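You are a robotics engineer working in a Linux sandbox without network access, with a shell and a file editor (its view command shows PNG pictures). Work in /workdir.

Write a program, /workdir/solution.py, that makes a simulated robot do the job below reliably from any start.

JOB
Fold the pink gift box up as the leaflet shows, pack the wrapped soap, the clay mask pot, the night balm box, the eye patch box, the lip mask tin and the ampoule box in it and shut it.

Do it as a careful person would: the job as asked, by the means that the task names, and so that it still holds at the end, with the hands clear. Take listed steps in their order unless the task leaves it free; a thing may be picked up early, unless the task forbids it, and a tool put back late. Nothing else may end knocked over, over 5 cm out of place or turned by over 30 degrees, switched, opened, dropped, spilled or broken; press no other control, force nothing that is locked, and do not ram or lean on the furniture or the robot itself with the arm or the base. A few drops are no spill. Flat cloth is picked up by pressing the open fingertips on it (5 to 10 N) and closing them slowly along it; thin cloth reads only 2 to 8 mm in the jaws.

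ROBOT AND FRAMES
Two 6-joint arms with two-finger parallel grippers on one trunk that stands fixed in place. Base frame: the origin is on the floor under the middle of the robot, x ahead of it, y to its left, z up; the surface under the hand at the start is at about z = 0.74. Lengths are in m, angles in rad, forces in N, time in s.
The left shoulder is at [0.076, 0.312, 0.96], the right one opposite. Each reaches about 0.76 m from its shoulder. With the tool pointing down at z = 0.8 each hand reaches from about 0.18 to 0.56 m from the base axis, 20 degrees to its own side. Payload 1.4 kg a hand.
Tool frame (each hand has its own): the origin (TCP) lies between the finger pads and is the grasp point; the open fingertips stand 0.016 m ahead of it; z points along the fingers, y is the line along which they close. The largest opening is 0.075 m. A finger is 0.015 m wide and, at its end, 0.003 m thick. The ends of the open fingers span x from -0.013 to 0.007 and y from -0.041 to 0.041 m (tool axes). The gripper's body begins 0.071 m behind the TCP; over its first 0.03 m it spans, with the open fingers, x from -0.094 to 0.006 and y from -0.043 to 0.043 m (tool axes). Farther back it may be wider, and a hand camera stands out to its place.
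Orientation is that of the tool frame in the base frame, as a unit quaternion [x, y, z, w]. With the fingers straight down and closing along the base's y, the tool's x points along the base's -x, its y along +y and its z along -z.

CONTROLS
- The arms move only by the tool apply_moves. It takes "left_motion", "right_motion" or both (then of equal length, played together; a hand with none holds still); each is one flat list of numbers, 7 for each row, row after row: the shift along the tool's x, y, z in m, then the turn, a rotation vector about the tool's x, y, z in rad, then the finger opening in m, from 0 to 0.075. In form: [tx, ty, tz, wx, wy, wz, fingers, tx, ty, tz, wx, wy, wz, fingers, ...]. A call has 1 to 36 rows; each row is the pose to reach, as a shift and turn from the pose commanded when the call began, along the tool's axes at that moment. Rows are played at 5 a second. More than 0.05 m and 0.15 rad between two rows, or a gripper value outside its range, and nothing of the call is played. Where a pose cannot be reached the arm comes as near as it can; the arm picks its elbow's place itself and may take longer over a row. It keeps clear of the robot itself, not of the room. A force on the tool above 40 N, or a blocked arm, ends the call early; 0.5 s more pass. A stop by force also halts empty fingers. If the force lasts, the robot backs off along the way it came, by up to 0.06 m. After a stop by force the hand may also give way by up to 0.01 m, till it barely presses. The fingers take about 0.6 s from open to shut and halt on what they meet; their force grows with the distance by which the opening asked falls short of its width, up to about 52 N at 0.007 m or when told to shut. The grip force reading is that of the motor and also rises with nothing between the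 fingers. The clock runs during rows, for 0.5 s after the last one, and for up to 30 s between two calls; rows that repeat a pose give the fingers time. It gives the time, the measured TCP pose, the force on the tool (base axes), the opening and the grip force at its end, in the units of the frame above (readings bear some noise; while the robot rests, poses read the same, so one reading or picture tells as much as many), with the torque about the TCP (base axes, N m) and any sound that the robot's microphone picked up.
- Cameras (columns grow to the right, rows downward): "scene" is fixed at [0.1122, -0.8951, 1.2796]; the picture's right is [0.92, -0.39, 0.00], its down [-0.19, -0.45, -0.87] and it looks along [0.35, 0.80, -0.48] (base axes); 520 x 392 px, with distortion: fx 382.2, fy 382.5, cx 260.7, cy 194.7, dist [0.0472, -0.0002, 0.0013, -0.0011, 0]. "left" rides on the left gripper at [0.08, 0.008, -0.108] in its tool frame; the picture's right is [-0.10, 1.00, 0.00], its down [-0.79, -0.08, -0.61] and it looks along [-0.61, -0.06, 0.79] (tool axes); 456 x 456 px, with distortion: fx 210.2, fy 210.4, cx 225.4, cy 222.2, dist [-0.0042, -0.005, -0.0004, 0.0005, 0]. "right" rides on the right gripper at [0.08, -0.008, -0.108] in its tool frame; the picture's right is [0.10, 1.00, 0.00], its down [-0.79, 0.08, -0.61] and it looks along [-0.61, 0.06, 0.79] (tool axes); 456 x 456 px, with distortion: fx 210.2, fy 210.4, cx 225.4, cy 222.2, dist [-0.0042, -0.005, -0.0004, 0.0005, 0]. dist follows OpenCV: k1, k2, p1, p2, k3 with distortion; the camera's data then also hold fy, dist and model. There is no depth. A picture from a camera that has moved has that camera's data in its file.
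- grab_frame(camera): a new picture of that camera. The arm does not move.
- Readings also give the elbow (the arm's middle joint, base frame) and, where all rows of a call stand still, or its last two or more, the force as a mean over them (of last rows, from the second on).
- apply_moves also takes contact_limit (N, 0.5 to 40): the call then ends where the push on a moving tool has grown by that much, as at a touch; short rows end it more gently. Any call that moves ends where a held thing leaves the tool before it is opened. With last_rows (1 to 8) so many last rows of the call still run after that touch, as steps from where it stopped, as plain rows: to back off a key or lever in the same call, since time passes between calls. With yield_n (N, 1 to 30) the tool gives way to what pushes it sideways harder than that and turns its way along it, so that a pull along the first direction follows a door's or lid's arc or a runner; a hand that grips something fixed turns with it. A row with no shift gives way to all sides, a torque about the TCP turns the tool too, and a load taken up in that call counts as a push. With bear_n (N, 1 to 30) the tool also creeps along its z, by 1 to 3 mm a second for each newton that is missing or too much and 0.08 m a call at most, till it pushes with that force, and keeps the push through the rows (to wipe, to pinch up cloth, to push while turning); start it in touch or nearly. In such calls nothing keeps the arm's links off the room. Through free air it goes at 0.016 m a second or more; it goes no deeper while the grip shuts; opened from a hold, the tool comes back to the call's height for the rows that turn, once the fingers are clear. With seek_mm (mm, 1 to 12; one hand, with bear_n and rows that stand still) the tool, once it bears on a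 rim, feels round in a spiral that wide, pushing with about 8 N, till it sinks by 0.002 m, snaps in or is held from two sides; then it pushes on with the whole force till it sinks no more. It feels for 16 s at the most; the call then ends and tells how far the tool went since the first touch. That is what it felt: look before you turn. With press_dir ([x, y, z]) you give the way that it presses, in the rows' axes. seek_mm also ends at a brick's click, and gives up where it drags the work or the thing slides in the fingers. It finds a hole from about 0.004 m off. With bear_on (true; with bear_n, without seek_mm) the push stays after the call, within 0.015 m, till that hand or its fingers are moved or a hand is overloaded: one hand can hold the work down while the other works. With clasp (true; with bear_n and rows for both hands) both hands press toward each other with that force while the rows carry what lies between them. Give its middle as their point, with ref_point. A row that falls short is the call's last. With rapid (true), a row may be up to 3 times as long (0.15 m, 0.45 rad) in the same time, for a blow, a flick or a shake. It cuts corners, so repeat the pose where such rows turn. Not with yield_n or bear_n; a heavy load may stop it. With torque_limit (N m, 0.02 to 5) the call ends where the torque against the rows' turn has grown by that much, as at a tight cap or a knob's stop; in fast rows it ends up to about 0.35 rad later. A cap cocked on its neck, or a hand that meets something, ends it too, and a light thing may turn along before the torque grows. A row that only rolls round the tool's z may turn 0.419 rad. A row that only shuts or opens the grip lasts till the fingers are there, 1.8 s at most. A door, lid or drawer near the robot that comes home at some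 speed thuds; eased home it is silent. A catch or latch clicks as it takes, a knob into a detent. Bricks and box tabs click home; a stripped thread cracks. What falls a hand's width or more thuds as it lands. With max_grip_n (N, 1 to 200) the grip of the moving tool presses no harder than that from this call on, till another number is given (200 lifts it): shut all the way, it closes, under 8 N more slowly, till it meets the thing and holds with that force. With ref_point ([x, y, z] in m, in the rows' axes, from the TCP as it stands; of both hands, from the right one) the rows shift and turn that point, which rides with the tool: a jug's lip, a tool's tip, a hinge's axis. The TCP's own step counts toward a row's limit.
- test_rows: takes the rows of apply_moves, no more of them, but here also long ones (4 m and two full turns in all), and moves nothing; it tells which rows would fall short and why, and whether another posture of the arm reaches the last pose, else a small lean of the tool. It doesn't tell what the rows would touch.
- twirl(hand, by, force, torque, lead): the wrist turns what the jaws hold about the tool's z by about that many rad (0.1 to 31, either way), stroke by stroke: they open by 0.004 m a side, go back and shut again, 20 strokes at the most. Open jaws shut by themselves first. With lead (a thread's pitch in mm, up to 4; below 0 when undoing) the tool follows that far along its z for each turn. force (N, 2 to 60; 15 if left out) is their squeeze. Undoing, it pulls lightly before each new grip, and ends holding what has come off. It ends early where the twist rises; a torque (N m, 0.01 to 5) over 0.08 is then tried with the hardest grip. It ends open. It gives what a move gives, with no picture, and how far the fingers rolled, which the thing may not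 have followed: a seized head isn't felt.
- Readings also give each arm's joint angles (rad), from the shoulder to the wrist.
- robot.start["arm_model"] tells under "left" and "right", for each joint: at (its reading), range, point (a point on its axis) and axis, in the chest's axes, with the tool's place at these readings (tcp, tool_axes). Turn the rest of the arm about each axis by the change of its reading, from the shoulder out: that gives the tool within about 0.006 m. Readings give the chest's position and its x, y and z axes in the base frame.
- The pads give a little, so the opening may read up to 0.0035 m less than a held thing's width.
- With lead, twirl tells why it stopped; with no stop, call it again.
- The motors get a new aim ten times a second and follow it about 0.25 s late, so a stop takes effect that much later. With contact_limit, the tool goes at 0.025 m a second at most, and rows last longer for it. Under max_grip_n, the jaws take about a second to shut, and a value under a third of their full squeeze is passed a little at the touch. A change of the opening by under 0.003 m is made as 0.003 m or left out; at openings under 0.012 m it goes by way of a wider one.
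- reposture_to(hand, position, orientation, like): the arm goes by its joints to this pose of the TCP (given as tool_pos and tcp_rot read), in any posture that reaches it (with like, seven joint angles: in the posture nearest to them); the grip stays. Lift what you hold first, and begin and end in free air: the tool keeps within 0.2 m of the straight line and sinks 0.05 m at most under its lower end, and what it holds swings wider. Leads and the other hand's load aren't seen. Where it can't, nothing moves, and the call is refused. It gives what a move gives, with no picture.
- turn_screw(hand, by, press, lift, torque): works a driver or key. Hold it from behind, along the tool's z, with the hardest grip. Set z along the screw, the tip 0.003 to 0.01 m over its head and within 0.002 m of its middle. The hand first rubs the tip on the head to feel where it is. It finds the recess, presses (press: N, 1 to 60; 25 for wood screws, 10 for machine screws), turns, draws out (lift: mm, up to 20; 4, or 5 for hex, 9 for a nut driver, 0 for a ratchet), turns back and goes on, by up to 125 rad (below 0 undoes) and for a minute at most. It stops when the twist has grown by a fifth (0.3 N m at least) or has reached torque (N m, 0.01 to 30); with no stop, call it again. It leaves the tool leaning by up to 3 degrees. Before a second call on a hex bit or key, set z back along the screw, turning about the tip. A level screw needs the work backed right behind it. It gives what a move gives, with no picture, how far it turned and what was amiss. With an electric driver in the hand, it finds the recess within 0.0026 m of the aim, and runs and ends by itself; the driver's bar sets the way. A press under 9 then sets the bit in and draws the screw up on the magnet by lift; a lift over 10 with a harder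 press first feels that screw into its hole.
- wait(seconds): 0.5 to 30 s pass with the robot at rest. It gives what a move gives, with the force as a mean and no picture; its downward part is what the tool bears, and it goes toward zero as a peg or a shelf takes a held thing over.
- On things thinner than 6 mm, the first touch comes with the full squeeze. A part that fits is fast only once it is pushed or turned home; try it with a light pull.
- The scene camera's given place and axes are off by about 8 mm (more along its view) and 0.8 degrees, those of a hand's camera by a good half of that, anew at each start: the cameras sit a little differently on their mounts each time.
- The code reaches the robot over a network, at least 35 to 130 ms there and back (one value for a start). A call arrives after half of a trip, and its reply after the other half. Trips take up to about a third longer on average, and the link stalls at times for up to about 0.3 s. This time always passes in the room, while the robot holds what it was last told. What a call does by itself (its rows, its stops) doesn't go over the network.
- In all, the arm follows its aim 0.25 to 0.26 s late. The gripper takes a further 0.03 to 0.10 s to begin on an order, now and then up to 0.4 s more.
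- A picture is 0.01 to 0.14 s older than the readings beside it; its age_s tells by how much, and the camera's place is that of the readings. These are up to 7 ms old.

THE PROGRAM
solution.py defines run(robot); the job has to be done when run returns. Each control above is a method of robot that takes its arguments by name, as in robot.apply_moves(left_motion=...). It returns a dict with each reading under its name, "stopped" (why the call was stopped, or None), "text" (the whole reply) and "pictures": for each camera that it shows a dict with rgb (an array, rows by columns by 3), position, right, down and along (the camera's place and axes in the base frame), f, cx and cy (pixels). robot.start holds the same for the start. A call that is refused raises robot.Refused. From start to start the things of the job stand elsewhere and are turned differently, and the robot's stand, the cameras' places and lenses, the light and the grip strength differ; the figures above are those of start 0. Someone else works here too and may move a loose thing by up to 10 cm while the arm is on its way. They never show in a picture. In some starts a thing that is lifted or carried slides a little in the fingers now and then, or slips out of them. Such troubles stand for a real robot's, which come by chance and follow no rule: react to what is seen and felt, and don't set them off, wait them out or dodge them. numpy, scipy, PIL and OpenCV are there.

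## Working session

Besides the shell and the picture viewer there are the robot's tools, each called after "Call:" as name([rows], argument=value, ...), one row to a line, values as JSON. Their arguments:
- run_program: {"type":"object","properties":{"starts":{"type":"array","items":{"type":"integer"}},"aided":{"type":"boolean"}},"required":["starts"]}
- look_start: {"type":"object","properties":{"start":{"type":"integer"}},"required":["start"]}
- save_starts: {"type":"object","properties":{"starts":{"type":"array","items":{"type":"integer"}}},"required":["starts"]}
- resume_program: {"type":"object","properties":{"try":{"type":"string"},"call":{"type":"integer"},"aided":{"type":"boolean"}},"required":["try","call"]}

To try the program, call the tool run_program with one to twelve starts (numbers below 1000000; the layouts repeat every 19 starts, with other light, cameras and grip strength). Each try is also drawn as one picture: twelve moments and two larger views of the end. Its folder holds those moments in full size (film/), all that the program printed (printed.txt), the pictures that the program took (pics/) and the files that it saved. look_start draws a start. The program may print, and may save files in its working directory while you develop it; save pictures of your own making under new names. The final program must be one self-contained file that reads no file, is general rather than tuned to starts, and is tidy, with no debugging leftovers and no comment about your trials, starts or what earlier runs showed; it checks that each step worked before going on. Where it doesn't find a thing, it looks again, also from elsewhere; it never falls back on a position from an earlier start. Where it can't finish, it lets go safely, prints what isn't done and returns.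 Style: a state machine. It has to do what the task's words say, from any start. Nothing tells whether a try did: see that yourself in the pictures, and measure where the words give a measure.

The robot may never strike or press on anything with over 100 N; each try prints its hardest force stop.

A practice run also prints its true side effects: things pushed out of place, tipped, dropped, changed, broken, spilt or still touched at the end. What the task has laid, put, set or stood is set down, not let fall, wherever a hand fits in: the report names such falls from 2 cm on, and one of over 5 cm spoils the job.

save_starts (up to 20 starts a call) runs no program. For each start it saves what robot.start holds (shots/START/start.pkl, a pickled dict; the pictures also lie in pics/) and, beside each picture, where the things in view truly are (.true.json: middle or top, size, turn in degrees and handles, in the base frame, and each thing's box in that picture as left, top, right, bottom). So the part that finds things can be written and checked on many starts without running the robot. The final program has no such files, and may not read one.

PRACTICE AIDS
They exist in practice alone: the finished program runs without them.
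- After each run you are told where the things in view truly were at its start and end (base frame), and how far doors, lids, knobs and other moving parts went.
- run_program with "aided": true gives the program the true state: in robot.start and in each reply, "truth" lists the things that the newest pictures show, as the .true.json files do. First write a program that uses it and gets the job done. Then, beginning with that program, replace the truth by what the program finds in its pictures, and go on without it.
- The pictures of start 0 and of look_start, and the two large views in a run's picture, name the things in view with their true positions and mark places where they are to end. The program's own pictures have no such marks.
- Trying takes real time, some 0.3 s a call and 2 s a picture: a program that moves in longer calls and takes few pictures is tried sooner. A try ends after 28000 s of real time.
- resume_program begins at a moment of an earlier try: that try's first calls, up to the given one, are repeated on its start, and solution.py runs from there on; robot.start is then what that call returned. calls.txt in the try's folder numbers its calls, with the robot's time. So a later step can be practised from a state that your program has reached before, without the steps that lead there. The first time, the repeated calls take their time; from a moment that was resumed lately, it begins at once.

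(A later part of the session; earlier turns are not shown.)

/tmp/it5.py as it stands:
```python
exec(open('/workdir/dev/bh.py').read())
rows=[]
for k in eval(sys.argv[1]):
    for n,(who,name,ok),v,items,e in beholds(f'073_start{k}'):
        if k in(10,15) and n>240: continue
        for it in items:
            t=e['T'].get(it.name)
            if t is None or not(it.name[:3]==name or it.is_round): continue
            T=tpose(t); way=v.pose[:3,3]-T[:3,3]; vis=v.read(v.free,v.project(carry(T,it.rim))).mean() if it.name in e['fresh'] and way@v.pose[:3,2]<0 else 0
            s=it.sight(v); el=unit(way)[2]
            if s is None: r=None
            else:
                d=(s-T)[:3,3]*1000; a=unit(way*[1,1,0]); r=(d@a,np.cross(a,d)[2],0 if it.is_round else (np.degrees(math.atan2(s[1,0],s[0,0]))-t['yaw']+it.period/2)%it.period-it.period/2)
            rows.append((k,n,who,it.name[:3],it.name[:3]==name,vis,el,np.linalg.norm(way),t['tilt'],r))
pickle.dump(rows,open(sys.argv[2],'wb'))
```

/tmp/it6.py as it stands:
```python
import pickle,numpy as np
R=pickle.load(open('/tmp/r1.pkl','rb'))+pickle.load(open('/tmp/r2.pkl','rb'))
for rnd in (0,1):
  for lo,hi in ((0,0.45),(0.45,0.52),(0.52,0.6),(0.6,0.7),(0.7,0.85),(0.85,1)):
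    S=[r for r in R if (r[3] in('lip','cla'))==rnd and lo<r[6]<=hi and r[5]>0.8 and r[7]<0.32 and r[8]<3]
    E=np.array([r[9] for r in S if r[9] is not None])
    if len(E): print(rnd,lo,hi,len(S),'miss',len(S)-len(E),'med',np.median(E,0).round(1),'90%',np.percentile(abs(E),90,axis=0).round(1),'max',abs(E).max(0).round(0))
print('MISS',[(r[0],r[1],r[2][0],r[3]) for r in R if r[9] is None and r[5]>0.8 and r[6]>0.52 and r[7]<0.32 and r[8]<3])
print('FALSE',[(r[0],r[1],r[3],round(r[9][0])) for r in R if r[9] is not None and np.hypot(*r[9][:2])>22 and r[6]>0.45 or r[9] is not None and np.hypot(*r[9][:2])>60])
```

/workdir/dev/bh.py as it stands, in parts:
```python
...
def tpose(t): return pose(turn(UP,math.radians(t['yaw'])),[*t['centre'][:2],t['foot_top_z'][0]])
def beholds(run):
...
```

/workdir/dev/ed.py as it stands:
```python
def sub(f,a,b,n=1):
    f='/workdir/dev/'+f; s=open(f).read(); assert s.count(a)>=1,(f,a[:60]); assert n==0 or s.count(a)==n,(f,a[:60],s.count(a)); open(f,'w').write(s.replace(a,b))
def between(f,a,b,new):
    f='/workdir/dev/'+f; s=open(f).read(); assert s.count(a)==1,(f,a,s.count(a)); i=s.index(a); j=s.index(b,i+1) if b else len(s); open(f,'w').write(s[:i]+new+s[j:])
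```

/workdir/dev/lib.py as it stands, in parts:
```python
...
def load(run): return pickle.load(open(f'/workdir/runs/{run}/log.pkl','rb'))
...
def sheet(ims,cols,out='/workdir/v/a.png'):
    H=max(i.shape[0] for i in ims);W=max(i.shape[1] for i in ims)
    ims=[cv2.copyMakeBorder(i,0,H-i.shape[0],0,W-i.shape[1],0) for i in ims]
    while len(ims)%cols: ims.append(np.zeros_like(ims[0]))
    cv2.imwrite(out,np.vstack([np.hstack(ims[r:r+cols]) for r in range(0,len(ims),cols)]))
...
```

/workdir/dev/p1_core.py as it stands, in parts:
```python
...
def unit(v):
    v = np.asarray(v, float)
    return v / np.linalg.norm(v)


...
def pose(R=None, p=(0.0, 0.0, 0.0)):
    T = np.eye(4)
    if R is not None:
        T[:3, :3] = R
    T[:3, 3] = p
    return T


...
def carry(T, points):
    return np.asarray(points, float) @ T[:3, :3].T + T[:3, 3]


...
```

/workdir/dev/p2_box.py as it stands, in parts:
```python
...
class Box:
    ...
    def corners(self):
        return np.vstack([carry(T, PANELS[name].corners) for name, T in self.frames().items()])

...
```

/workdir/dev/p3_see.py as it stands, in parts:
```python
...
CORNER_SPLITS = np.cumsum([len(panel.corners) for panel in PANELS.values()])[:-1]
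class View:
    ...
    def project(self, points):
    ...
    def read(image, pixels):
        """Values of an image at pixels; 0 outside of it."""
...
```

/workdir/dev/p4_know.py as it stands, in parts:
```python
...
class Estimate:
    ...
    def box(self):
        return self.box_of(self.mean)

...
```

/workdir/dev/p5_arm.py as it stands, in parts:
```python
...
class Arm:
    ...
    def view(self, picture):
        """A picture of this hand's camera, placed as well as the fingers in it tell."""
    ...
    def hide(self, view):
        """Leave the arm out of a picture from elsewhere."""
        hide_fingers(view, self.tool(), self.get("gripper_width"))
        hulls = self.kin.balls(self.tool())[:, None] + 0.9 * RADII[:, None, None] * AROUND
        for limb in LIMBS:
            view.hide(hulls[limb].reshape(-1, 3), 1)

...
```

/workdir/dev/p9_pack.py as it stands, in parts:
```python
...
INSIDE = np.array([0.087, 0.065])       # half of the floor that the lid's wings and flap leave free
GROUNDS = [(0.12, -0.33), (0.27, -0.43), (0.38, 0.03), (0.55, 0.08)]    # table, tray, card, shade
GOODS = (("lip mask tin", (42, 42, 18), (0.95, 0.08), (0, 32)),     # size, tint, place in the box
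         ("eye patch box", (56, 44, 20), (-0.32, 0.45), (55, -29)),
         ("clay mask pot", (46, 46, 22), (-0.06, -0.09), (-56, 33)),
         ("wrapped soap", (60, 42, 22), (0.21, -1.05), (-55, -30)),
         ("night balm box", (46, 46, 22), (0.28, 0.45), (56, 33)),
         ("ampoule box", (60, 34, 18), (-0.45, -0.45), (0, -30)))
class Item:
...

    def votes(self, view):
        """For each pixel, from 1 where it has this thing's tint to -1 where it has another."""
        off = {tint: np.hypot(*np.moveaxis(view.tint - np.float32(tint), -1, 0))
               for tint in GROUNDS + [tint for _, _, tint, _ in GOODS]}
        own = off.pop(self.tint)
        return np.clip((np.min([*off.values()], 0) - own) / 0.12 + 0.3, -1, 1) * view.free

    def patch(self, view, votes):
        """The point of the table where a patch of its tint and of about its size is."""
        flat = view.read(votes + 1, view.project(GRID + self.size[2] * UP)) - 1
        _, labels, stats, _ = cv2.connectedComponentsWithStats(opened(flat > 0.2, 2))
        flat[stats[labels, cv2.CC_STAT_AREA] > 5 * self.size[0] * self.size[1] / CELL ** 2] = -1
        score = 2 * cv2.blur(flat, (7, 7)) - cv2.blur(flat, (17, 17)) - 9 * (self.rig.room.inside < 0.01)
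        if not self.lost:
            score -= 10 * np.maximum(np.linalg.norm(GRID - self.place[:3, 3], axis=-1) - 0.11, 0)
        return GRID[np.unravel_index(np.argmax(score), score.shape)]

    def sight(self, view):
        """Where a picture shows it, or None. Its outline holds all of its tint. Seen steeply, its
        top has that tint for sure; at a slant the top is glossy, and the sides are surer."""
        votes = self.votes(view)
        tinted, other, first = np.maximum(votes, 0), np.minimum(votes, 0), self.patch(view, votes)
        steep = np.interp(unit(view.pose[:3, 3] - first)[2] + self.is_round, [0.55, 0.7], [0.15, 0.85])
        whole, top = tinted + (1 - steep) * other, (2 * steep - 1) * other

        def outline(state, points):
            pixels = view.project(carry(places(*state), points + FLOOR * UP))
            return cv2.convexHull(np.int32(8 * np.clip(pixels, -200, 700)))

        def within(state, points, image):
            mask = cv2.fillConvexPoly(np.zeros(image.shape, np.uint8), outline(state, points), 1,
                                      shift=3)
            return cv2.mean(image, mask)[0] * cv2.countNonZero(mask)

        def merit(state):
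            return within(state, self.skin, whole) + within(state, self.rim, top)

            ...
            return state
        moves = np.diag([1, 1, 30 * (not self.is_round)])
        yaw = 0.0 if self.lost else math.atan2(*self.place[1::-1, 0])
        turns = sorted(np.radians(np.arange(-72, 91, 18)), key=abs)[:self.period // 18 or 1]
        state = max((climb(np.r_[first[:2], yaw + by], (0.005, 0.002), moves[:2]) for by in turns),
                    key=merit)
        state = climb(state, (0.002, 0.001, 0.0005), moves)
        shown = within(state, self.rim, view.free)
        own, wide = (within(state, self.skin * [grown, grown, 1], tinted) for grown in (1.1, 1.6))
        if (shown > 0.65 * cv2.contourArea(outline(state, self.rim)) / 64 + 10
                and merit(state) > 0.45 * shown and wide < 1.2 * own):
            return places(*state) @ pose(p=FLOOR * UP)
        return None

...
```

View /workdir/v/a.png

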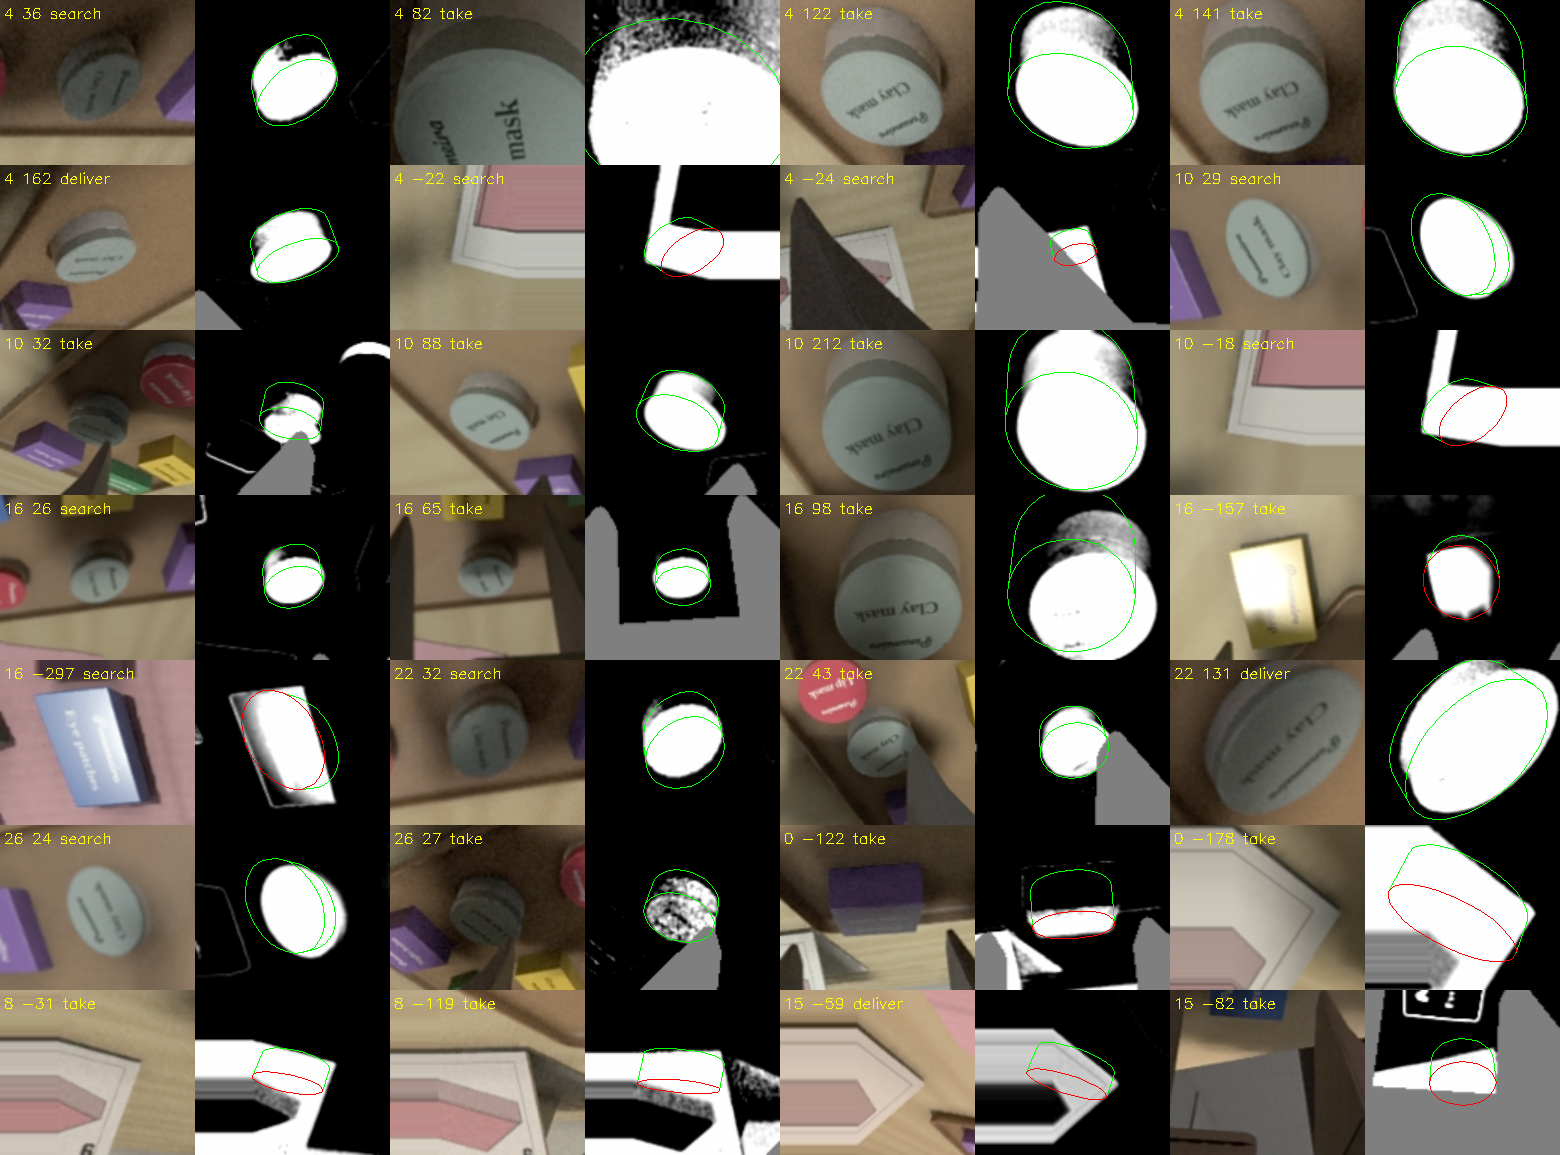

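```bash
cd /workdir; python3 - <<'EOF'
exec(open('/workdir/dev/ed.py').read())
sub('p9_pack.py','''        score = 2 * cv2.blur(flat, (7, 7)) - cv2.blur(flat, (17, 17)) - 9 * (self.rig.room.inside < 0.01)
        if not self.lost:
''','''        score, room = 2 * cv2.blur(flat, (7, 7)) - cv2.blur(flat, (17, 17)), self.rig.room
        score -= 9 * ((room.inside < 0.015) | (room.leaflet < 0.04 * self.is_round))
        if not self.lost:
''')
sub('p9_pack.py','''        own, wide = (within(state, self.skin * [grown, grown, 1], tinted) for grown in (1.1, 1.6))
        if (shown > 0.65 * cv2.contourArea(outline(state, self.rim)) / 64 + 10
                and merit(state) > 0.45 * shown and wide < 1.2 * own):
''','''        ring, foreign = (np.diff([within(state, self.skin * [grown, grown, 1], image)
                                  for grown in (1.15, 1.7)])[0] for image in (view.free, -other))
        if (shown > 0.65 * cv2.contourArea(outline(state, self.rim)) / 64 + 10
                and merit(state) > 0.45 * shown and foreign > 0.8 * max(ring, 0.8 * shown)):
''')
EOF
sed -i 's/            s=it.sight(v); el/            it.lost=it.lost or it.is_round; s=it.sight(v); el/' /tmp/it5.py
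(python3 /tmp/it5.py "(0,1,2,4,8)" /tmp/r1.pkl & python3 /tmp/it5.py "(10,15,16,22,26)" /tmp/r2.pkl; wait); python3 /tmp/it6.py
```

```text
0 0 0.45 27 miss 1 med [-3.3 -0.7  0.7] 90% [7.7 4.1 2.4] max [13.  5.  5.]
0 0.45 0.52 28 miss 0 med [-5.  -1.  -0.1] 90% [15.4  4.7  5.5] max [21. 10. 15.]
0 0.52 0.6 44 miss 0 med [-3.  -1.5  0.4] 90% [14.4  4.5  2.6] max [25.  8.  4.]
0 0.6 0.7 39 miss 0 med [-2.7 -0.3  0.2] 90% [12.   5.3  3.1] max [21.  8. 20.]
0 0.7 0.85 45 miss 2 med [ 0.9 -0.9 -0.3] 90% [10.2  4.9  2. ] max [18.  7.  3.]
0 0.85 1 49 miss 0 med [ 0.4 -1.  -0.3] 90% [5.9 4.2 1.7] max [9. 6. 4.]
1 0 0.45 6 miss 0 med [ 7.8 -1.3  0. ] 90% [17.9  5.4  0. ] max [20.  6.  0.]
1 0.45 0.52 9 miss 0 med [-3.4 -0.9  0. ] 90% [12.4  3.3  0. ] max [13.  4.  0.]
1 0.52 0.6 20 miss 0 med [ 0.  -0.9  0. ] 90% [9.6 3.9 0. ] max [15.  4.  0.]
1 0.6 0.7 46 miss 3 med [-1.1 -0.6  0. ] 90% [9.7 3.9 0. ] max [13.  5.  0.]
1 0.7 0.85 84 miss 6 med [-1.3 -1.1  0. ] 90% [7.2 4.6 0. ] max [11.  9.  0.]
1 0.85 1 44 miss 4 med [ 0.9 -1.4  0. ] 90% [5.3 4.2 0. ] max [8. 9. 0.]
MISS [(0, 158, 'd', 'lip'), (1, 65, 't', 'cla'), (1, 167, 't', 'lip'), (1, 171, 't', 'lip'), (1, 184, 'd', 'lip'), (2, 69, 'd', 'eye'), (4, 188, 't', 'cla'), (10, 137, 't', 'cla'), (16, 102, 't', 'cla'), (22, 178, 'd', 'lip'), (26, 24, 's', 'lip'), (26, 82, 't', 'cla'), (26, 86, 't', 'cla'), (26, 125, 'd', 'lip'), (26, 207, 'd', 'amp')]
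FALSE [(0, 52, 'cla', -12), (0, 122, 'cla', 290), (0, 163, 'cla', 290), (0, 173, 'cla', 286), (1, 60, 'eye', -25), (4, 22, 'cla', 462), (8, 53, 'cla', 108), (8, 62, 'cla', 112), (10, 18, 'cla', 460), (15, 129, 'cla', -353), (15, 146, 'cla', 234), (15, 164, 'cla', 322), (15, 181, 'cla', 321), (15, 201, 'cla', 322), (15, 214, 'cla', 835), (15, 217, 'cla', 246), (15, 226, 'cla', 325), (16, 157, 'cla', 209), (16, 297, 'cla', 332), (26, 14, 'cla', 460), (26, 197, 'cla', 242)]
```

```bash
cd /workdir; cat > /tmp/it4.py <<'EOF'
exec(open('/workdir/dev/bh.py').read())
R=pickle.load(open('/tmp/r1.pkl','rb'))+pickle.load(open('/tmp/r2.pkl','rb'))
W=sorted([r for r in R if r[3] not in('lip','cla') and r[9] is not None and r[6]>0.5 and r[8]<3 and r[5]>0.8],key=lambda r:-abs(r[9][0]))[:14]
W+=[(0,158,'d','lip'),(1,167,'t','lip'),(2,69,'d','eye'),(26,82,'t','cla'),(26,24,'s','lip'),(26,207,'d','amp')]
ims=[]
def crop(v,it,e,label):
    a=(255*(v.rgb[...,::-1]/255.)**0.7).astype(np.uint8).copy(); b=cv2.cvtColor(((it.votes(v)+1)*127).astype(np.uint8),cv2.COLOR_GRAY2BGR)
    px=v.project(carry(tpose(e['T'][it.name]),it.skin)); c=tuple(map(float,px.mean(0)))
    a,b=[cv2.resize(cv2.getRectSubPix(x,(140,120),c),None,fx=1.5,fy=1.5) for x in (a,b)]
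    f=lambda p:cv2.convexHull(np.int32((p-c+[70,60])*1.5))
    cv2.polylines(b,[f(px)],True,(0,255,0),1)
    s=it.sight(v)
    if s is not None: cv2.polylines(b,[f(v.project(carry(s,it.skin)))],True,(0,0,255),1)
    cv2.putText(a,label,(3,18),0,0.5,(0,255,255),1); return np.hstack([a,b])
for k in sorted({r[0] for r in W}):
    B={b[0]:b for b in beholds(f'073_start{k}')}
    for r in W:
        if r[0]==k:
            n,(who,name,ok),v,items,e=B[r[1]]; it=[i for i in items if i.name[:3]==r[3]][0]; ims.append(crop(v,it,e,f'{k} {n} {who[0]} '+(f'{r[6]:.2f} {r[9][0]:.0f}' if len(r)>4 else '')))
sheet(ims,4)
EOF
python3 /tmp/it4.py
```

```text
(no output)
```

View /workdir/v/a.png

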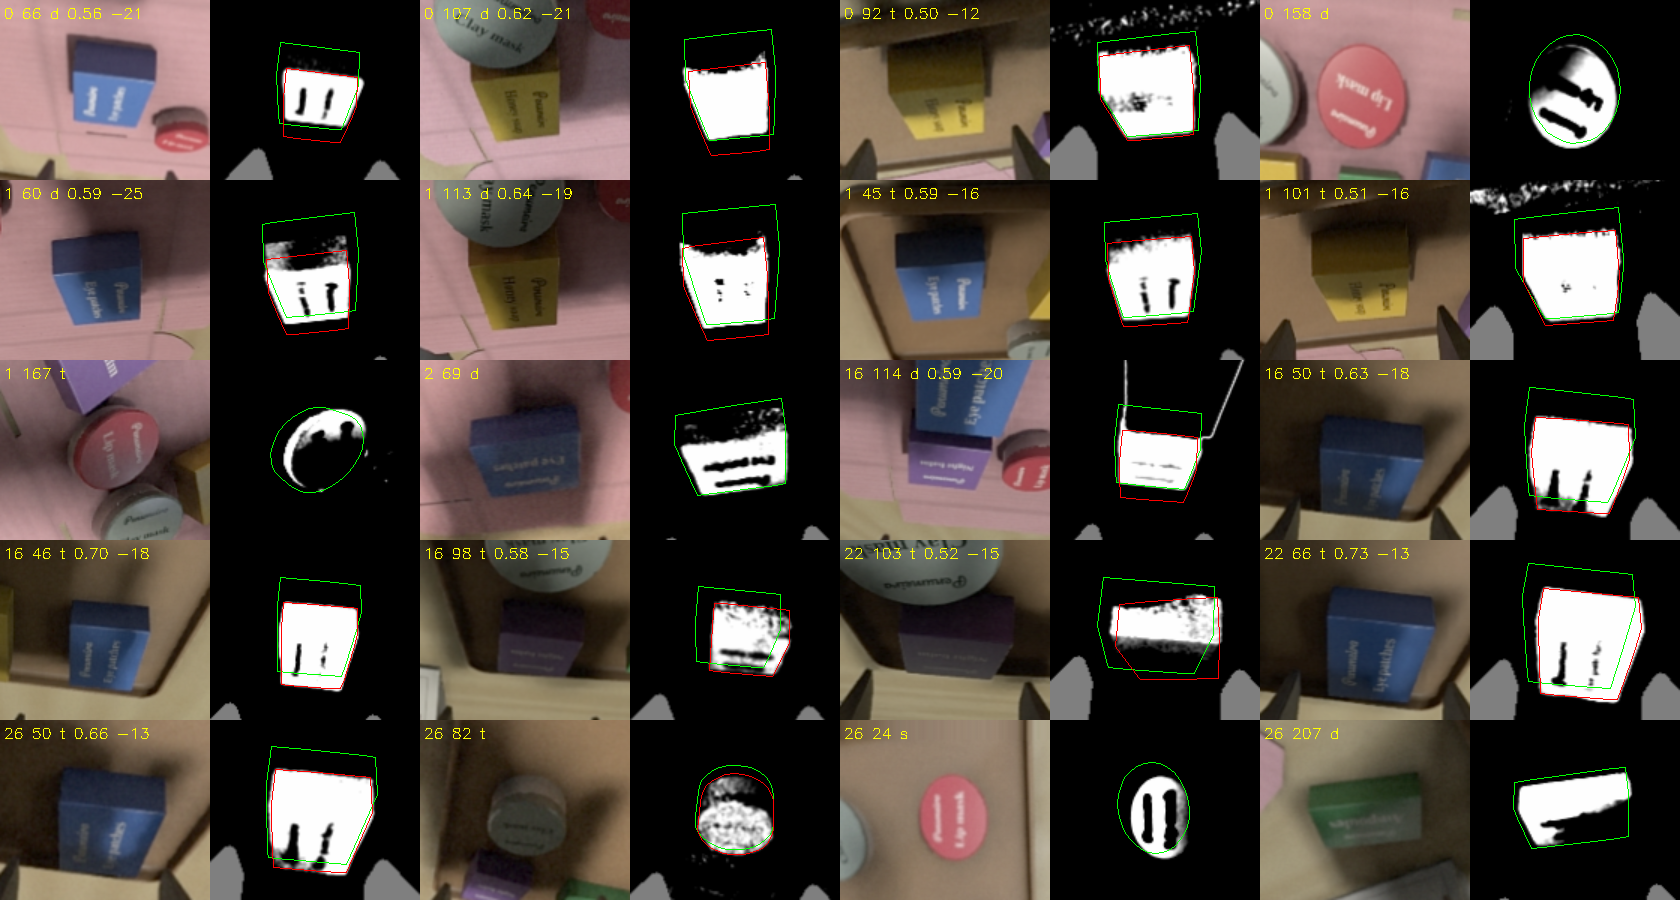

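```bash
cd /workdir; python3 - <<'EOF'
exec(open('/workdir/dev/ed.py').read())
between('p9_pack.py','    def votes(self, view):','    def patch(self','''    def votes(self, view):
        """For each pixel, from 1 where it has this thing's tint to -1 where it has another. Grey
        may be the gloss on any of them, and card is expected only about the box."""
        def off(*tints):
            return np.min([np.hypot(*np.moveaxis(view.tint - np.float32(tint), -1, 0))
                           for tint in tints], 0)
        rival = off(*WOODS, *[tint for _, _, tint, _ in GOODS if tint not in (self.tint, GREY)])
        bare = copy.copy(view)
        bare.free = np.full(rival.shape, not self.lost, np.uint8)
        for polygon in np.split(self.rig.box.corners(), CORNER_SPLITS):
            bare.hide(polygon, 12)
        rival = np.where(bare.free, rival, np.minimum(rival, off(*CARDS)))
        return np.clip((rival - off(self.tint)) / 0.12 + 0.3, -1, 1) * view.free

''')
sub('p9_pack.py','''GROUNDS = [(0.12, -0.33), (0.27, -0.43), (0.38, 0.03), (0.55, 0.08)]    # table, tray, card, shade
''','''WOODS = (0.12, -0.33), (0.27, -0.43)    # tints of the table and the tray
CARDS = (0.38, 0.03), (0.48, 0.06)      # of the card, in the light and in the shade
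GREY = (-0.06, -0.09)
''')
sub('p9_pack.py','(46, 46, 22), (-0.06, -0.09),','(46, 46, 22), GREY,')
sub('p9_pack.py','''        steep = np.interp(unit(view.pose[:3, 3] - first)[2] + self.is_round, [0.55, 0.7], [0.15, 0.85])
        whole, top = tinted + (1 - steep) * other, (2 * steep - 1) * other
''','''        whole, top = tinted + SW * other, (1 - 2 * SW) * other
''')
sub('p9_pack.py','''Its outline holds all of its tint. Seen steeply, its
        top has that tint for sure; at a slant the top is glossy, and the sides are surer."""''','''Its outline holds all of its tint, and its top has
        that tint more surely than its sides, which may be dark."""''')
EOF
sed -i 's/^rows=\[\]/rows=[]; SW=float(sys.argv[3])/' /tmp/it5.py; for w in 0.15 0.35; do (python3 /tmp/it5.py "(0,1,2,4,8)" /tmp/r1.pkl $w & python3 /tmp/it5.py "(10,15,16,22,26)" /tmp/r2.pkl $w; wait); python3 /tmp/it6.py; done
```

```text
0 0 0.45 27 miss 0 med [12.5 -0.8  4.7] 90% [22.4  5.  17.2] max [27.  9. 22.]
0 0.45 0.52 28 miss 0 med [ 1.9 -1.3  0.6] 90% [10.2  4.7  5.1] max [12. 11. 16.]
0 0.52 0.6 44 miss 1 med [ 1.8 -1.5  0. ] 90% [7.8 4.6 2.8] max [13.  8.  6.]
0 0.6 0.7 39 miss 0 med [-1.7 -0.3  0.3] 90% [10.7  5.3  2.8] max [18.  9. 20.]
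0 0.7 0.85 45 miss 0 med [ 0.3 -1.  -0.3] 90% [10.   4.8  2.2] max [18.  7. 15.]
0 0.85 1 49 miss 0 med [ 0.4 -1.1 -0.2] 90% [5.6 4.2 1.9] max [9. 6. 4.]
1 0 0.45 6 miss 0 med [ 7.8 -1.3  0. ] 90% [17.9  5.4  0. ] max [20.  6.  0.]
1 0.45 0.52 9 miss 0 med [-3.4 -0.9  0. ] 90% [12.4  3.3  0. ] max [13.  4.  0.]
1 0.52 0.6 20 miss 0 med [ 0.  -1.5  0. ] 90% [9.6 3.9 0. ] max [15.  4.  0.]
1 0.6 0.7 46 miss 3 med [-1.1 -0.6  0. ] 90% [9.7 3.9 0. ] max [13.  5.  0.]
1 0.7 0.85 84 miss 6 med [-1.3 -1.   0. ] 90% [7.1 4.6 0. ] max [11.  9.  0.]
1 0.85 1 44 miss 3 med [ 0.6 -1.3  0. ] 90% [5.3 4.3 0. ] max [8. 9. 0.]
MISS [(0, 158, 'd', 'lip'), (1, 65, 't', 'cla'), (1, 167, 't', 'lip'), (1, 171, 't', 'lip'), (4, 188, 't', 'cla'), (8, 113, 'd', 'nig'), (10, 137, 't', 'cla'), (16, 102, 't', 'cla'), (22, 178, 'd', 'lip'), (26, 24, 's', 'lip'), (26, 82, 't', 'cla'), (26, 86, 't', 'cla'), (26, 125, 'd', 'lip')]
FALSE [(0, 52, 'cla', -12), (0, 122, 'cla', 290), (0, 163, 'cla', 290), (0, 173, 'cla', 286), (4, 22, 'cla', 462), (8, 53, 'cla', 108), (8, 62, 'cla', 112), (10, 18, 'cla', 460), (15, 129, 'cla', -353), (15, 146, 'cla', 234), (15, 164, 'cla', 322), (15, 181, 'cla', 321), (15, 201, 'cla', 322), (15, 214, 'cla', 835), (15, 217, 'cla', 246), (15, 226, 'cla', 325), (16, 157, 'cla', 209), (16, 297, 'cla', 332), (26, 14, 'cla', 460), (26, 197, 'cla', 242)]
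0 0 0.45 27 miss 0 med [-1.2 -1.   1.6] 90% [5.4 4.3 5.9] max [18.  6. 13.]
0 0.45 0.52 28 miss 0 med [-2.4 -1.6 -0.5] 90% [9.5 5.1 4.9] max [15. 10.  7.]
0 0.52 0.6 44 miss 1 med [-0.6 -1.9  0.6] 90% [8.9 4.5 2.4] max [15.  8.  5.]
0 0.6 0.7 39 miss 0 med [-3.1 -0.2  0.3] 90% [12.   5.3  2.6] max [19.  9.  4.]
0 0.7 0.85 45 miss 0 med [-1.7 -1.  -0.1] 90% [8.8 4.8 2.1] max [18.  7.  5.]
0 0.85 1 49 miss 0 med [-1.  -1.  -0.3] 90% [5.5 4.2 1.8] max [9. 6. 3.]
1 0 0.45 6 miss 1 med [-1.  -1.8  0. ] 90% [22.5  5.4  0. ] max [23.  6.  0.]
1 0.45 0.52 9 miss 0 med [-6.3 -1.7  0. ] 90% [16.5  3.6  0. ] max [20.  4.  0.]
1 0.52 0.6 20 miss 0 med [-3.8 -1.5  0. ] 90% [16.1  4.   0. ] max [20.  4.  0.]
1 0.6 0.7 46 miss 3 med [-3.6 -0.8  0. ] 90% [9.5 4.3 0. ] max [15.  7.  0.]
1 0.7 0.85 84 miss 4 med [-2.9 -1.   0. ] 90% [8.9 5.4 0. ] max [112.  17.   0.]
1 0.85 1 44 miss 3 med [ 0.5 -1.2  0. ] 90% [5.2 4.2 0. ] max [7. 8. 0.]
MISS [(0, 158, 'd', 'lip'), (1, 65, 't', 'cla'), (1, 167, 't', 'lip'), (1, 171, 't', 'lip'), (8, 113, 'd', 'nig'), (22, 178, 'd', 'lip'), (26, 24, 's', 'lip'), (26, 82, 't', 'cla'), (26, 86, 't', 'cla'), (26, 112, 't', 'cla'), (26, 125, 'd', 'lip')]
FALSE [(0, 52, 'cla', -28), (0, 122, 'cla', 289), (0, 163, 'cla', 290), (0, 173, 'cla', 286), (4, 22, 'cla', 463), (4, 188, 'cla', -102), (10, 18, 'cla', 462), (15, 129, 'cla', -354), (15, 164, 'cla', 321), (15, 181, 'cla', 322), (15, 201, 'cla', 323), (15, 214, 'cla', 835), (15, 217, 'cla', 243), (15, 226, 'cla', 325), (16, 102, 'cla', -112), (16, 157, 'cla', 209), (16, 297, 'cla', 332), (26, 14, 'cla', 462), (26, 197, 'cla', 242)]
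```

```bash
cd /workdir/dev; wc -l p*.py x_dev.py; cat p9_pack.py
```

```text
   170 p1_core.py
   143 p2_box.py
   259 p3_see.py
   187 p4_know.py
   285 p5_arm.py
   103 p5_room.py
   375 p6_rig.py
   317 p7_fold.py
   409 p8_wall.py
   311 p9_pack.py
   113 p9z_job.py
   148 x_dev.py
  2820 total


# ---------------------------------------------------------------- packing

PINCH = np.array([-0.001, 0.0, 0.009])  # where the pads hold a thing, tool frame
CARRY = 0.075                           # height at which things are carried
FLOOR = TABLE + 0.0025                  # things stand about that high, on table, card or tray
INSIDE = np.array([0.087, 0.065])       # half of the floor that the lid's wings and flap leave free
WOODS = (0.12, -0.33), (0.27, -0.43)    # tints of the table and the tray
CARDS = (0.38, 0.03), (0.48, 0.06)      # of the card, in the light and in the shade
GREY = (-0.06, -0.09)
GOODS = (("lip mask tin", (42, 42, 18), (0.95, 0.08), (0, 32)),     # size, tint, place in the box
         ("eye patch box", (56, 44, 20), (-0.32, 0.45), (55, -29)),
         ("clay mask pot", (46, 46, 22), GREY, (-56, 33)),
         ("wrapped soap", (60, 42, 22), (0.21, -1.05), (-55, -30)),
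         ("night balm box", (46, 46, 22), (0.28, 0.45), (56, 33)),
         ("ampoule box", (60, 34, 18), (-0.45, -0.45), (0, -30)))


class Item:
    """A thing to pack. Its poses are those of the middle of its bottom."""

    def __init__(self, rig, name, size, tint, slot):
        self.rig, self.name, self.size, self.tint = rig, name, np.array(size) / 1000, tint
        self.slot, self.is_round = np.array(slot) / 1000, name.endswith(("tin", "pot"))
        self.period = 15 if self.is_round else 90 if size[0] == size[1] else 180    # of its looks
        self.spot = self.seat = None        # where it was last seen: outside, or in the box
        self.lost, self.packed, self.misses = True, False, 0
        corners = np.array([[1, 1, 0], [-1, 1, 0], [-1, -1, 0], [1, -1, 0]])
        ring = ([heading(a) for a in range(0, 360, 12)] if self.is_round
                else np.linspace(corners, np.roll(corners, 1, 0), 10).reshape(-1, 3))
        self.rim = (np.array(ring) / 2 + UP) * self.size
        self.skin = np.vstack([self.rim, self.rim * [1, 1, 0]])

    @property
    def place(self):
        return self.spot if self.seat is None else self.rig.place @ self.seat

    @place.setter
    def place(self, T):
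        seat = inverse(self.rig.place) @ T
        self.spot, self.seat = (None, seat) if (np.abs(seat[:2, 3]) < INSIDE).all() else (T, None)
        self.lost = False

    def votes(self, view):
        """For each pixel, from 1 where it has this thing's tint to -1 where it has another. Grey
        may be the gloss on any of them, and card is expected only about the box."""
        def off(*tints):
            return np.min([np.hypot(*np.moveaxis(view.tint - np.float32(tint), -1, 0))
                           for tint in tints], 0)
        rival = off(*WOODS, *[tint for _, _, tint, _ in GOODS if tint not in (self.tint, GREY)])
        bare = copy.copy(view)
        bare.free = np.full(rival.shape, not self.lost, np.uint8)
        for polygon in np.split(self.rig.box.corners(), CORNER_SPLITS):
            bare.hide(polygon, 12)
        rival = np.where(bare.free, rival, np.minimum(rival, off(*CARDS)))
        return np.clip((rival - off(self.tint)) / 0.12 + 0.3, -1, 1) * view.free

    def patch(self, view, votes):
        """The point of the table where a patch of its tint and of about its size is."""
        flat = view.read(votes + 1, view.project(GRID + self.size[2] * UP)) - 1
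        _, labels, stats, _ = cv2.connectedComponentsWithStats(opened(flat > 0.2, 2))
        flat[stats[labels, cv2.CC_STAT_AREA] > 5 * self.size[0] * self.size[1] / CELL ** 2] = -1
        score, room = 2 * cv2.blur(flat, (7, 7)) - cv2.blur(flat, (17, 17)), self.rig.room
        score -= 9 * ((room.inside < 0.015) | (room.leaflet < 0.04 * self.is_round))
        if not self.lost:
            score -= 10 * np.maximum(np.linalg.norm(GRID - self.place[:3, 3], axis=-1) - 0.11, 0)
        return GRID[np.unravel_index(np.argmax(score), score.shape)]

    def sight(self, view):
        """Where a picture shows it, or None. Its outline holds all of its tint, and its top has
        that tint more surely than its sides, which may be dark."""
        votes = self.votes(view)
        tinted, other, first = np.maximum(votes, 0), np.minimum(votes, 0), self.patch(view, votes)
        whole, top = tinted + SW * other, (1 - 2 * SW) * other

        def outline(state, points):
            pixels = view.project(carry(places(*state), points + FLOOR * UP))
            return cv2.convexHull(np.int32(8 * np.clip(pixels, -200, 700)))

        def within(state, points, image):
            mask = cv2.fillConvexPoly(np.zeros(image.shape, np.uint8), outline(state, points), 1,
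                                      shift=3)
            return cv2.mean(image, mask)[0] * cv2.countNonZero(mask)

        def merit(state):
            return within(state, self.skin, whole) + within(state, self.rim, top)

        def climb(state, steps, moves):
            for step in steps:
                for _ in range(8):
                    state, before = max(state + step * np.vstack([0 * state, moves, -moves]),
                                        key=merit), state
                    if (state == before).all():
                        break
            return state
        moves = np.diag([1, 1, 30 * (not self.is_round)])
        yaw = 0.0 if self.lost else math.atan2(*self.place[1::-1, 0])
        turns = sorted(np.radians(np.arange(-72, 91, 18)), key=abs)[:self.period // 18 or 1]
        state = max((climb(np.r_[first[:2], yaw + by], (0.005, 0.002), moves[:2]) for by in turns),
                    key=merit)
        state = climb(state, (0.002, 0.001, 0.0005), moves)
        shown = within(state, self.rim, view.free)
        ring, foreign = (np.diff([within(state, self.skin * [grown, grown, 1], image)
                                  for grown in (1.15, 1.7)])[0] for image in (view.free, -other))
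        if (shown > 0.65 * cv2.contourArea(outline(state, self.rim)) / 64 + 10
                and merit(state) > 0.45 * shown and foreign > 0.8 * max(ring, 0.8 * shown)):
            return places(*state) @ pose(p=FLOOR * UP)
        return None

    def notice(self, view):
        """Keep where a hand's picture shows it, from near by and from above; tell if it does."""
        T = self.sight(view)
        if T is None:
            return False
        way = view.pose[:3, 3] - T[:3, 3]
        if np.linalg.norm(way) > (0.5 if self.lost else 0.32) or unit(way)[2] < 0.52:
            return False
        if not self.packed or apart(T, self.place)[0] < 0.03:
            self.place = T
        return True

    def grips(self):
        """The ways to take it from above; far off, the hand leans and takes its near end. Grips
        of one kind hold it alike."""
        found = []
        for degrees in range(0, 360, min(self.period, 90)):
            for pitch, near in ((0, 0), (10, 0), (20, 0), (30, 0), (37, 0), (40, 0.01), (43, 0.014)):
                if not (near and self.is_round):
                    width = self.size[int(degrees % 180 == 0)]
                    T = tool_at(near * heading(degrees) + (0.013 + 0.0001 * pitch) * UP,
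                                upright(degrees, pitch), PINCH)
                    over = shifted(T, (CARRY - 0.005) * UP + 0.0005 * pitch * heading(degrees))
                    found += [Way(arm, [T, over], 0.05 * pitch + 50 * (width - self.size[1]),
                                  width=width, kind=(arm, pitch, degrees % self.period))
                              for arm in self.rig.arms.values()]
        return found

    def best_seat(self, points):
        """Where it is to stand in the box: near its own place, clear of the walls and of some
        points of other things, or else on top of them."""
        u, v = np.meshgrid(np.arange(-0.07, 0.071, 0.002), np.arange(-0.046, 0.047, 0.002))
        middles, half = np.c_[u.ravel(), v.ravel()], self.size[1::-1] / 2
        off = np.abs(points[:, :2] - middles[:, None])
        gaps = np.linalg.norm(off, axis=-1) - half[0] if self.is_round else (off - half).max(-1)
        gap = np.minimum(gaps.min(1, initial=1), (INSIDE - half - np.abs(middles)).min(1) + 0.003)
        cost = np.linalg.norm(middles - self.slot, axis=1) + 3 * np.maximum(0.007 - gap, 0)
        best = np.argmin(cost + (gap < 0.002))
        return pose(turn(UP, math.pi / 2), [*middles[best], FLOOR] if gap[best] >= 0.002
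                    else [*self.slot, FLOOR + 0.022])


def crowding(grip, T, points, play):
    """What speaks against a grip on a thing at some place, with points of other things round it."""
    poses = [blend(*(T @ grip.poses), t) for t in (0.0, 0.25, 0.5, 1.0)]
    near = [touches(poses, min(grip.width + play, OPEN), points, margin)
            for margin in (0.0, 0.003, 0.006)]
    return np.inf if near[0] else 2.0 * near[1] + 1.0 * near[2]


class Packer:
    """Brings the goods into the box."""

    def __init__(self, rig):
        self.rig, self.items = rig, [Item(rig, *details) for details in GOODS]

    def behold(self, arm, item):
        """Look at the things from where a hand is, and tell whether one of them is seen."""
        view = self.rig.view(arm.hand)
        return {each: each.notice(view) for each in self.items}[item]

    def search(self, item):
        """Look for a thing where the scene camera shows it, where it was, and all round."""
        rig = self.rig
        rig.withdraw()
        likely = [T[:3, 3] for T in (item.sight(rig.view("scene")), item.place) if T is not None]
        middle = np.mean([rig.place[:3, 3]] + [each.spot[:3, 3] for each in self.items
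                                               if each.spot is not None], 0)
        table = GRID[::28, ::28][(rig.room.inside > 0.03)[::28, ::28]]
        table = table[np.argsort(np.linalg.norm(table - (likely or [middle])[-1], axis=1))]
        for point in [*likely, *table[table[:, 0] < 0.72][:10]]:
            arm = rig.left if point[1] > -0.15 else rig.right
            rig.face(arm, np.r_[point[:2] + rig.dice.normal(0, 0.01, 2), TABLE], arm.goal)
            if self.behold(arm, item):
                return
        raise Trouble(f"the {item.name} isn't in sight")

    def rims(self, item):
        """Points of the box and of all things but one."""
        return np.vstack([self.rig.box.rims()] + [carry(each.place, each.skin) for each in self.items
                                                  if each is not item and not each.lost])

    def plan(self, item):
        """A grip to take a thing with, and one to put it in the box at the origin, with the box
        standing within its reach. It gives None where there is no such pair."""
        rig, grips, rims, takes = self.rig, item.grips(), self.rims(item), {}
        for grip in grips:
            if grip.reached(item.place[None], 0.0)[0]:
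                takes[grip] = (grip.price(item.place) + crowding(grip, item.place, rims, 0.016)
                               + 2 * (not grip.reached(item.place[None], 0.008)[0])
                               + rig.dice.uniform(0, 1.5 * item.misses))
        takes = {grip: takes[grip] for grip in sorted(takes, key=takes.get) if takes[grip] < np.inf}
        if not takes:
            return None
        kinds = {grip.kind: takes[grip] - min(takes.values()) for grip in reversed(takes)}
        rims = carry(inverse(rig.place), rims)
        seat = item.best_seat(rims[(np.abs(rims[:, :2]) < INSIDE).all(1) & (rims[:, 2] < FLOOR + 0.025)])
        puts = [Way(grip.arm, seat @ grip.poses, kind=grip.kind, width=grip.width, seat=seat,
                    cost=grip.cost + crowding(grip, seat, rims, 0.004) + min(kinds.get(grip.kind, 6), 6))
                for grip in grips]
        before = rig.place
        team = rig.station([put for put in puts if put.cost < np.inf])
        if not team or apart(before, rig.place)[0] > 0:
            return None
        put = team[0]
        if put.kind in kinds:
            return next(grip for grip in takes if grip.kind == put.kind), put
        return self.layover(item, takes, [grip for grip in grips if grip.kind == put.kind])

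    def layover(self, item, takes, later):
        """A grip, and a free place where it leaves a thing within the reach of some later grips."""
        rims = self.rims(item)
        spots = self.rig.room.spots(rims)
        spots = spots[np.any([grip.reached(spots, 0.012) for grip in later], 0)]
        spots = spots[np.argsort(np.linalg.norm(spots[:, :3, 3] - item.place[:3, 3], axis=1))]
        for grip in takes:
            for T in spots[grip.reached(spots, 0.008)][:200]:
                if crowding(grip, T, rims, 0.03) == 0:
                    return grip, Way(grip.arm, T @ grip.poses, width=grip.width, seat=None, spot=T)
        return None

    def take(self, item, grip):
        """Lift a thing, after looking at it from over it and from close by. It gives the hand's
        poses there, or None if the thing has to be approached anew."""
        arm, opening, seen = grip.arm, min(grip.width + 0.022, OPEN), False
        self.rig.reach(arm, item.place @ grip.poses[1], opening)
        for height in (0.4, 0.0):
            before = item.place
            seen |= self.behold(arm, item)
            shift, angle = apart(before, item.place)
            if shift > 0.025 or angle > 0.35 or not (seen or height):
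                item.lost, item.misses = not seen, item.misses + 1
                return arm.move(before @ grip.poses[1])
            T, over = item.place @ grip.poses
            arm.move(blend(T, over, height), step=0.012 + 0.03 * height, hold=1)
            arm.settle(0.0015 if height else 0.004)
        arm.move(width=0, hold=2, max_grip_n=10)
        if abs(arm.get("gripper_width") - grip.width + 0.001) > 0.005:
            item.misses += 1
            arm.move(width=opening, hold=2, max_grip_n=200)
            return arm.move(over)
        arm.move(blend(T, over, 0.3), over, step=0.02)
        return T, over

    @staticmethod
    def set_down(arm, T, over, width):
        arm.move(blend(T, over, 0.4), step=0.025, hold=1)
        arm.settle()
        arm.move(T, step=0.012, hold=1)
        if arm.tool()[2, 3] > T[2, 3] + 0.012:
            raise Trouble("something is in the way of setting down")
        arm.move(width=width + 0.005, hold=2, max_grip_n=200)
        arm.move(blend(T, over, 0.3), over, step=0.02)

    def deliver(self, item, put):
        rig, arm = self.rig, put.arm
        rig.reach(arm, put.poses[1] if put.seat is None else rig.place @ put.poses[1], 0.0)
        if put.seat is None:
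            self.set_down(arm, *put.poses, put.width)
            item.place = put.spot
        else:
            rig.glance(arm)
            self.set_down(arm, *rig.place @ put.poses, put.width)
            item.place, item.packed = rig.place @ put.seat, True
        self.behold(arm, item)

    def fetch(self, item, grip, put):
        """Carry a thing; if that fails, it is put back."""
        rig, arm, origin = self.rig, grip.arm, None
        try:
            origin = self.take(item, grip)
            if origin:
                self.deliver(item, put)
        except Trouble as trouble:
            item.misses += 1
            if origin and not isinstance(trouble, Slip) and arm.width == 0:
                rig.reach(arm, origin[1], 0.0)
                self.set_down(arm, *origin, grip.width)
            item.lost = not item.packed
            raise

    def step(self):
        """Do the next thing; it tells when all is packed."""
        waiting = [item for item in self.items if not item.packed]
        for item in sorted(waiting, key=lambda item: (not item.lost, item.seat is None, item.misses // 3)):
            if item.lost:
                return self.search(item)
            before = self.rig.place
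            plan = self.plan(item)
            if plan:
                return self.fetch(item, *plan)
            if apart(before, self.rig.place)[0] > 0:
                return False
            if item.seat is not None:
                item.packed = True
                return False
        for item in waiting:
            item.lost = True
        if waiting:
            raise Trouble(f"the {waiting[0].name} can't be brought to the box")
        return True
```

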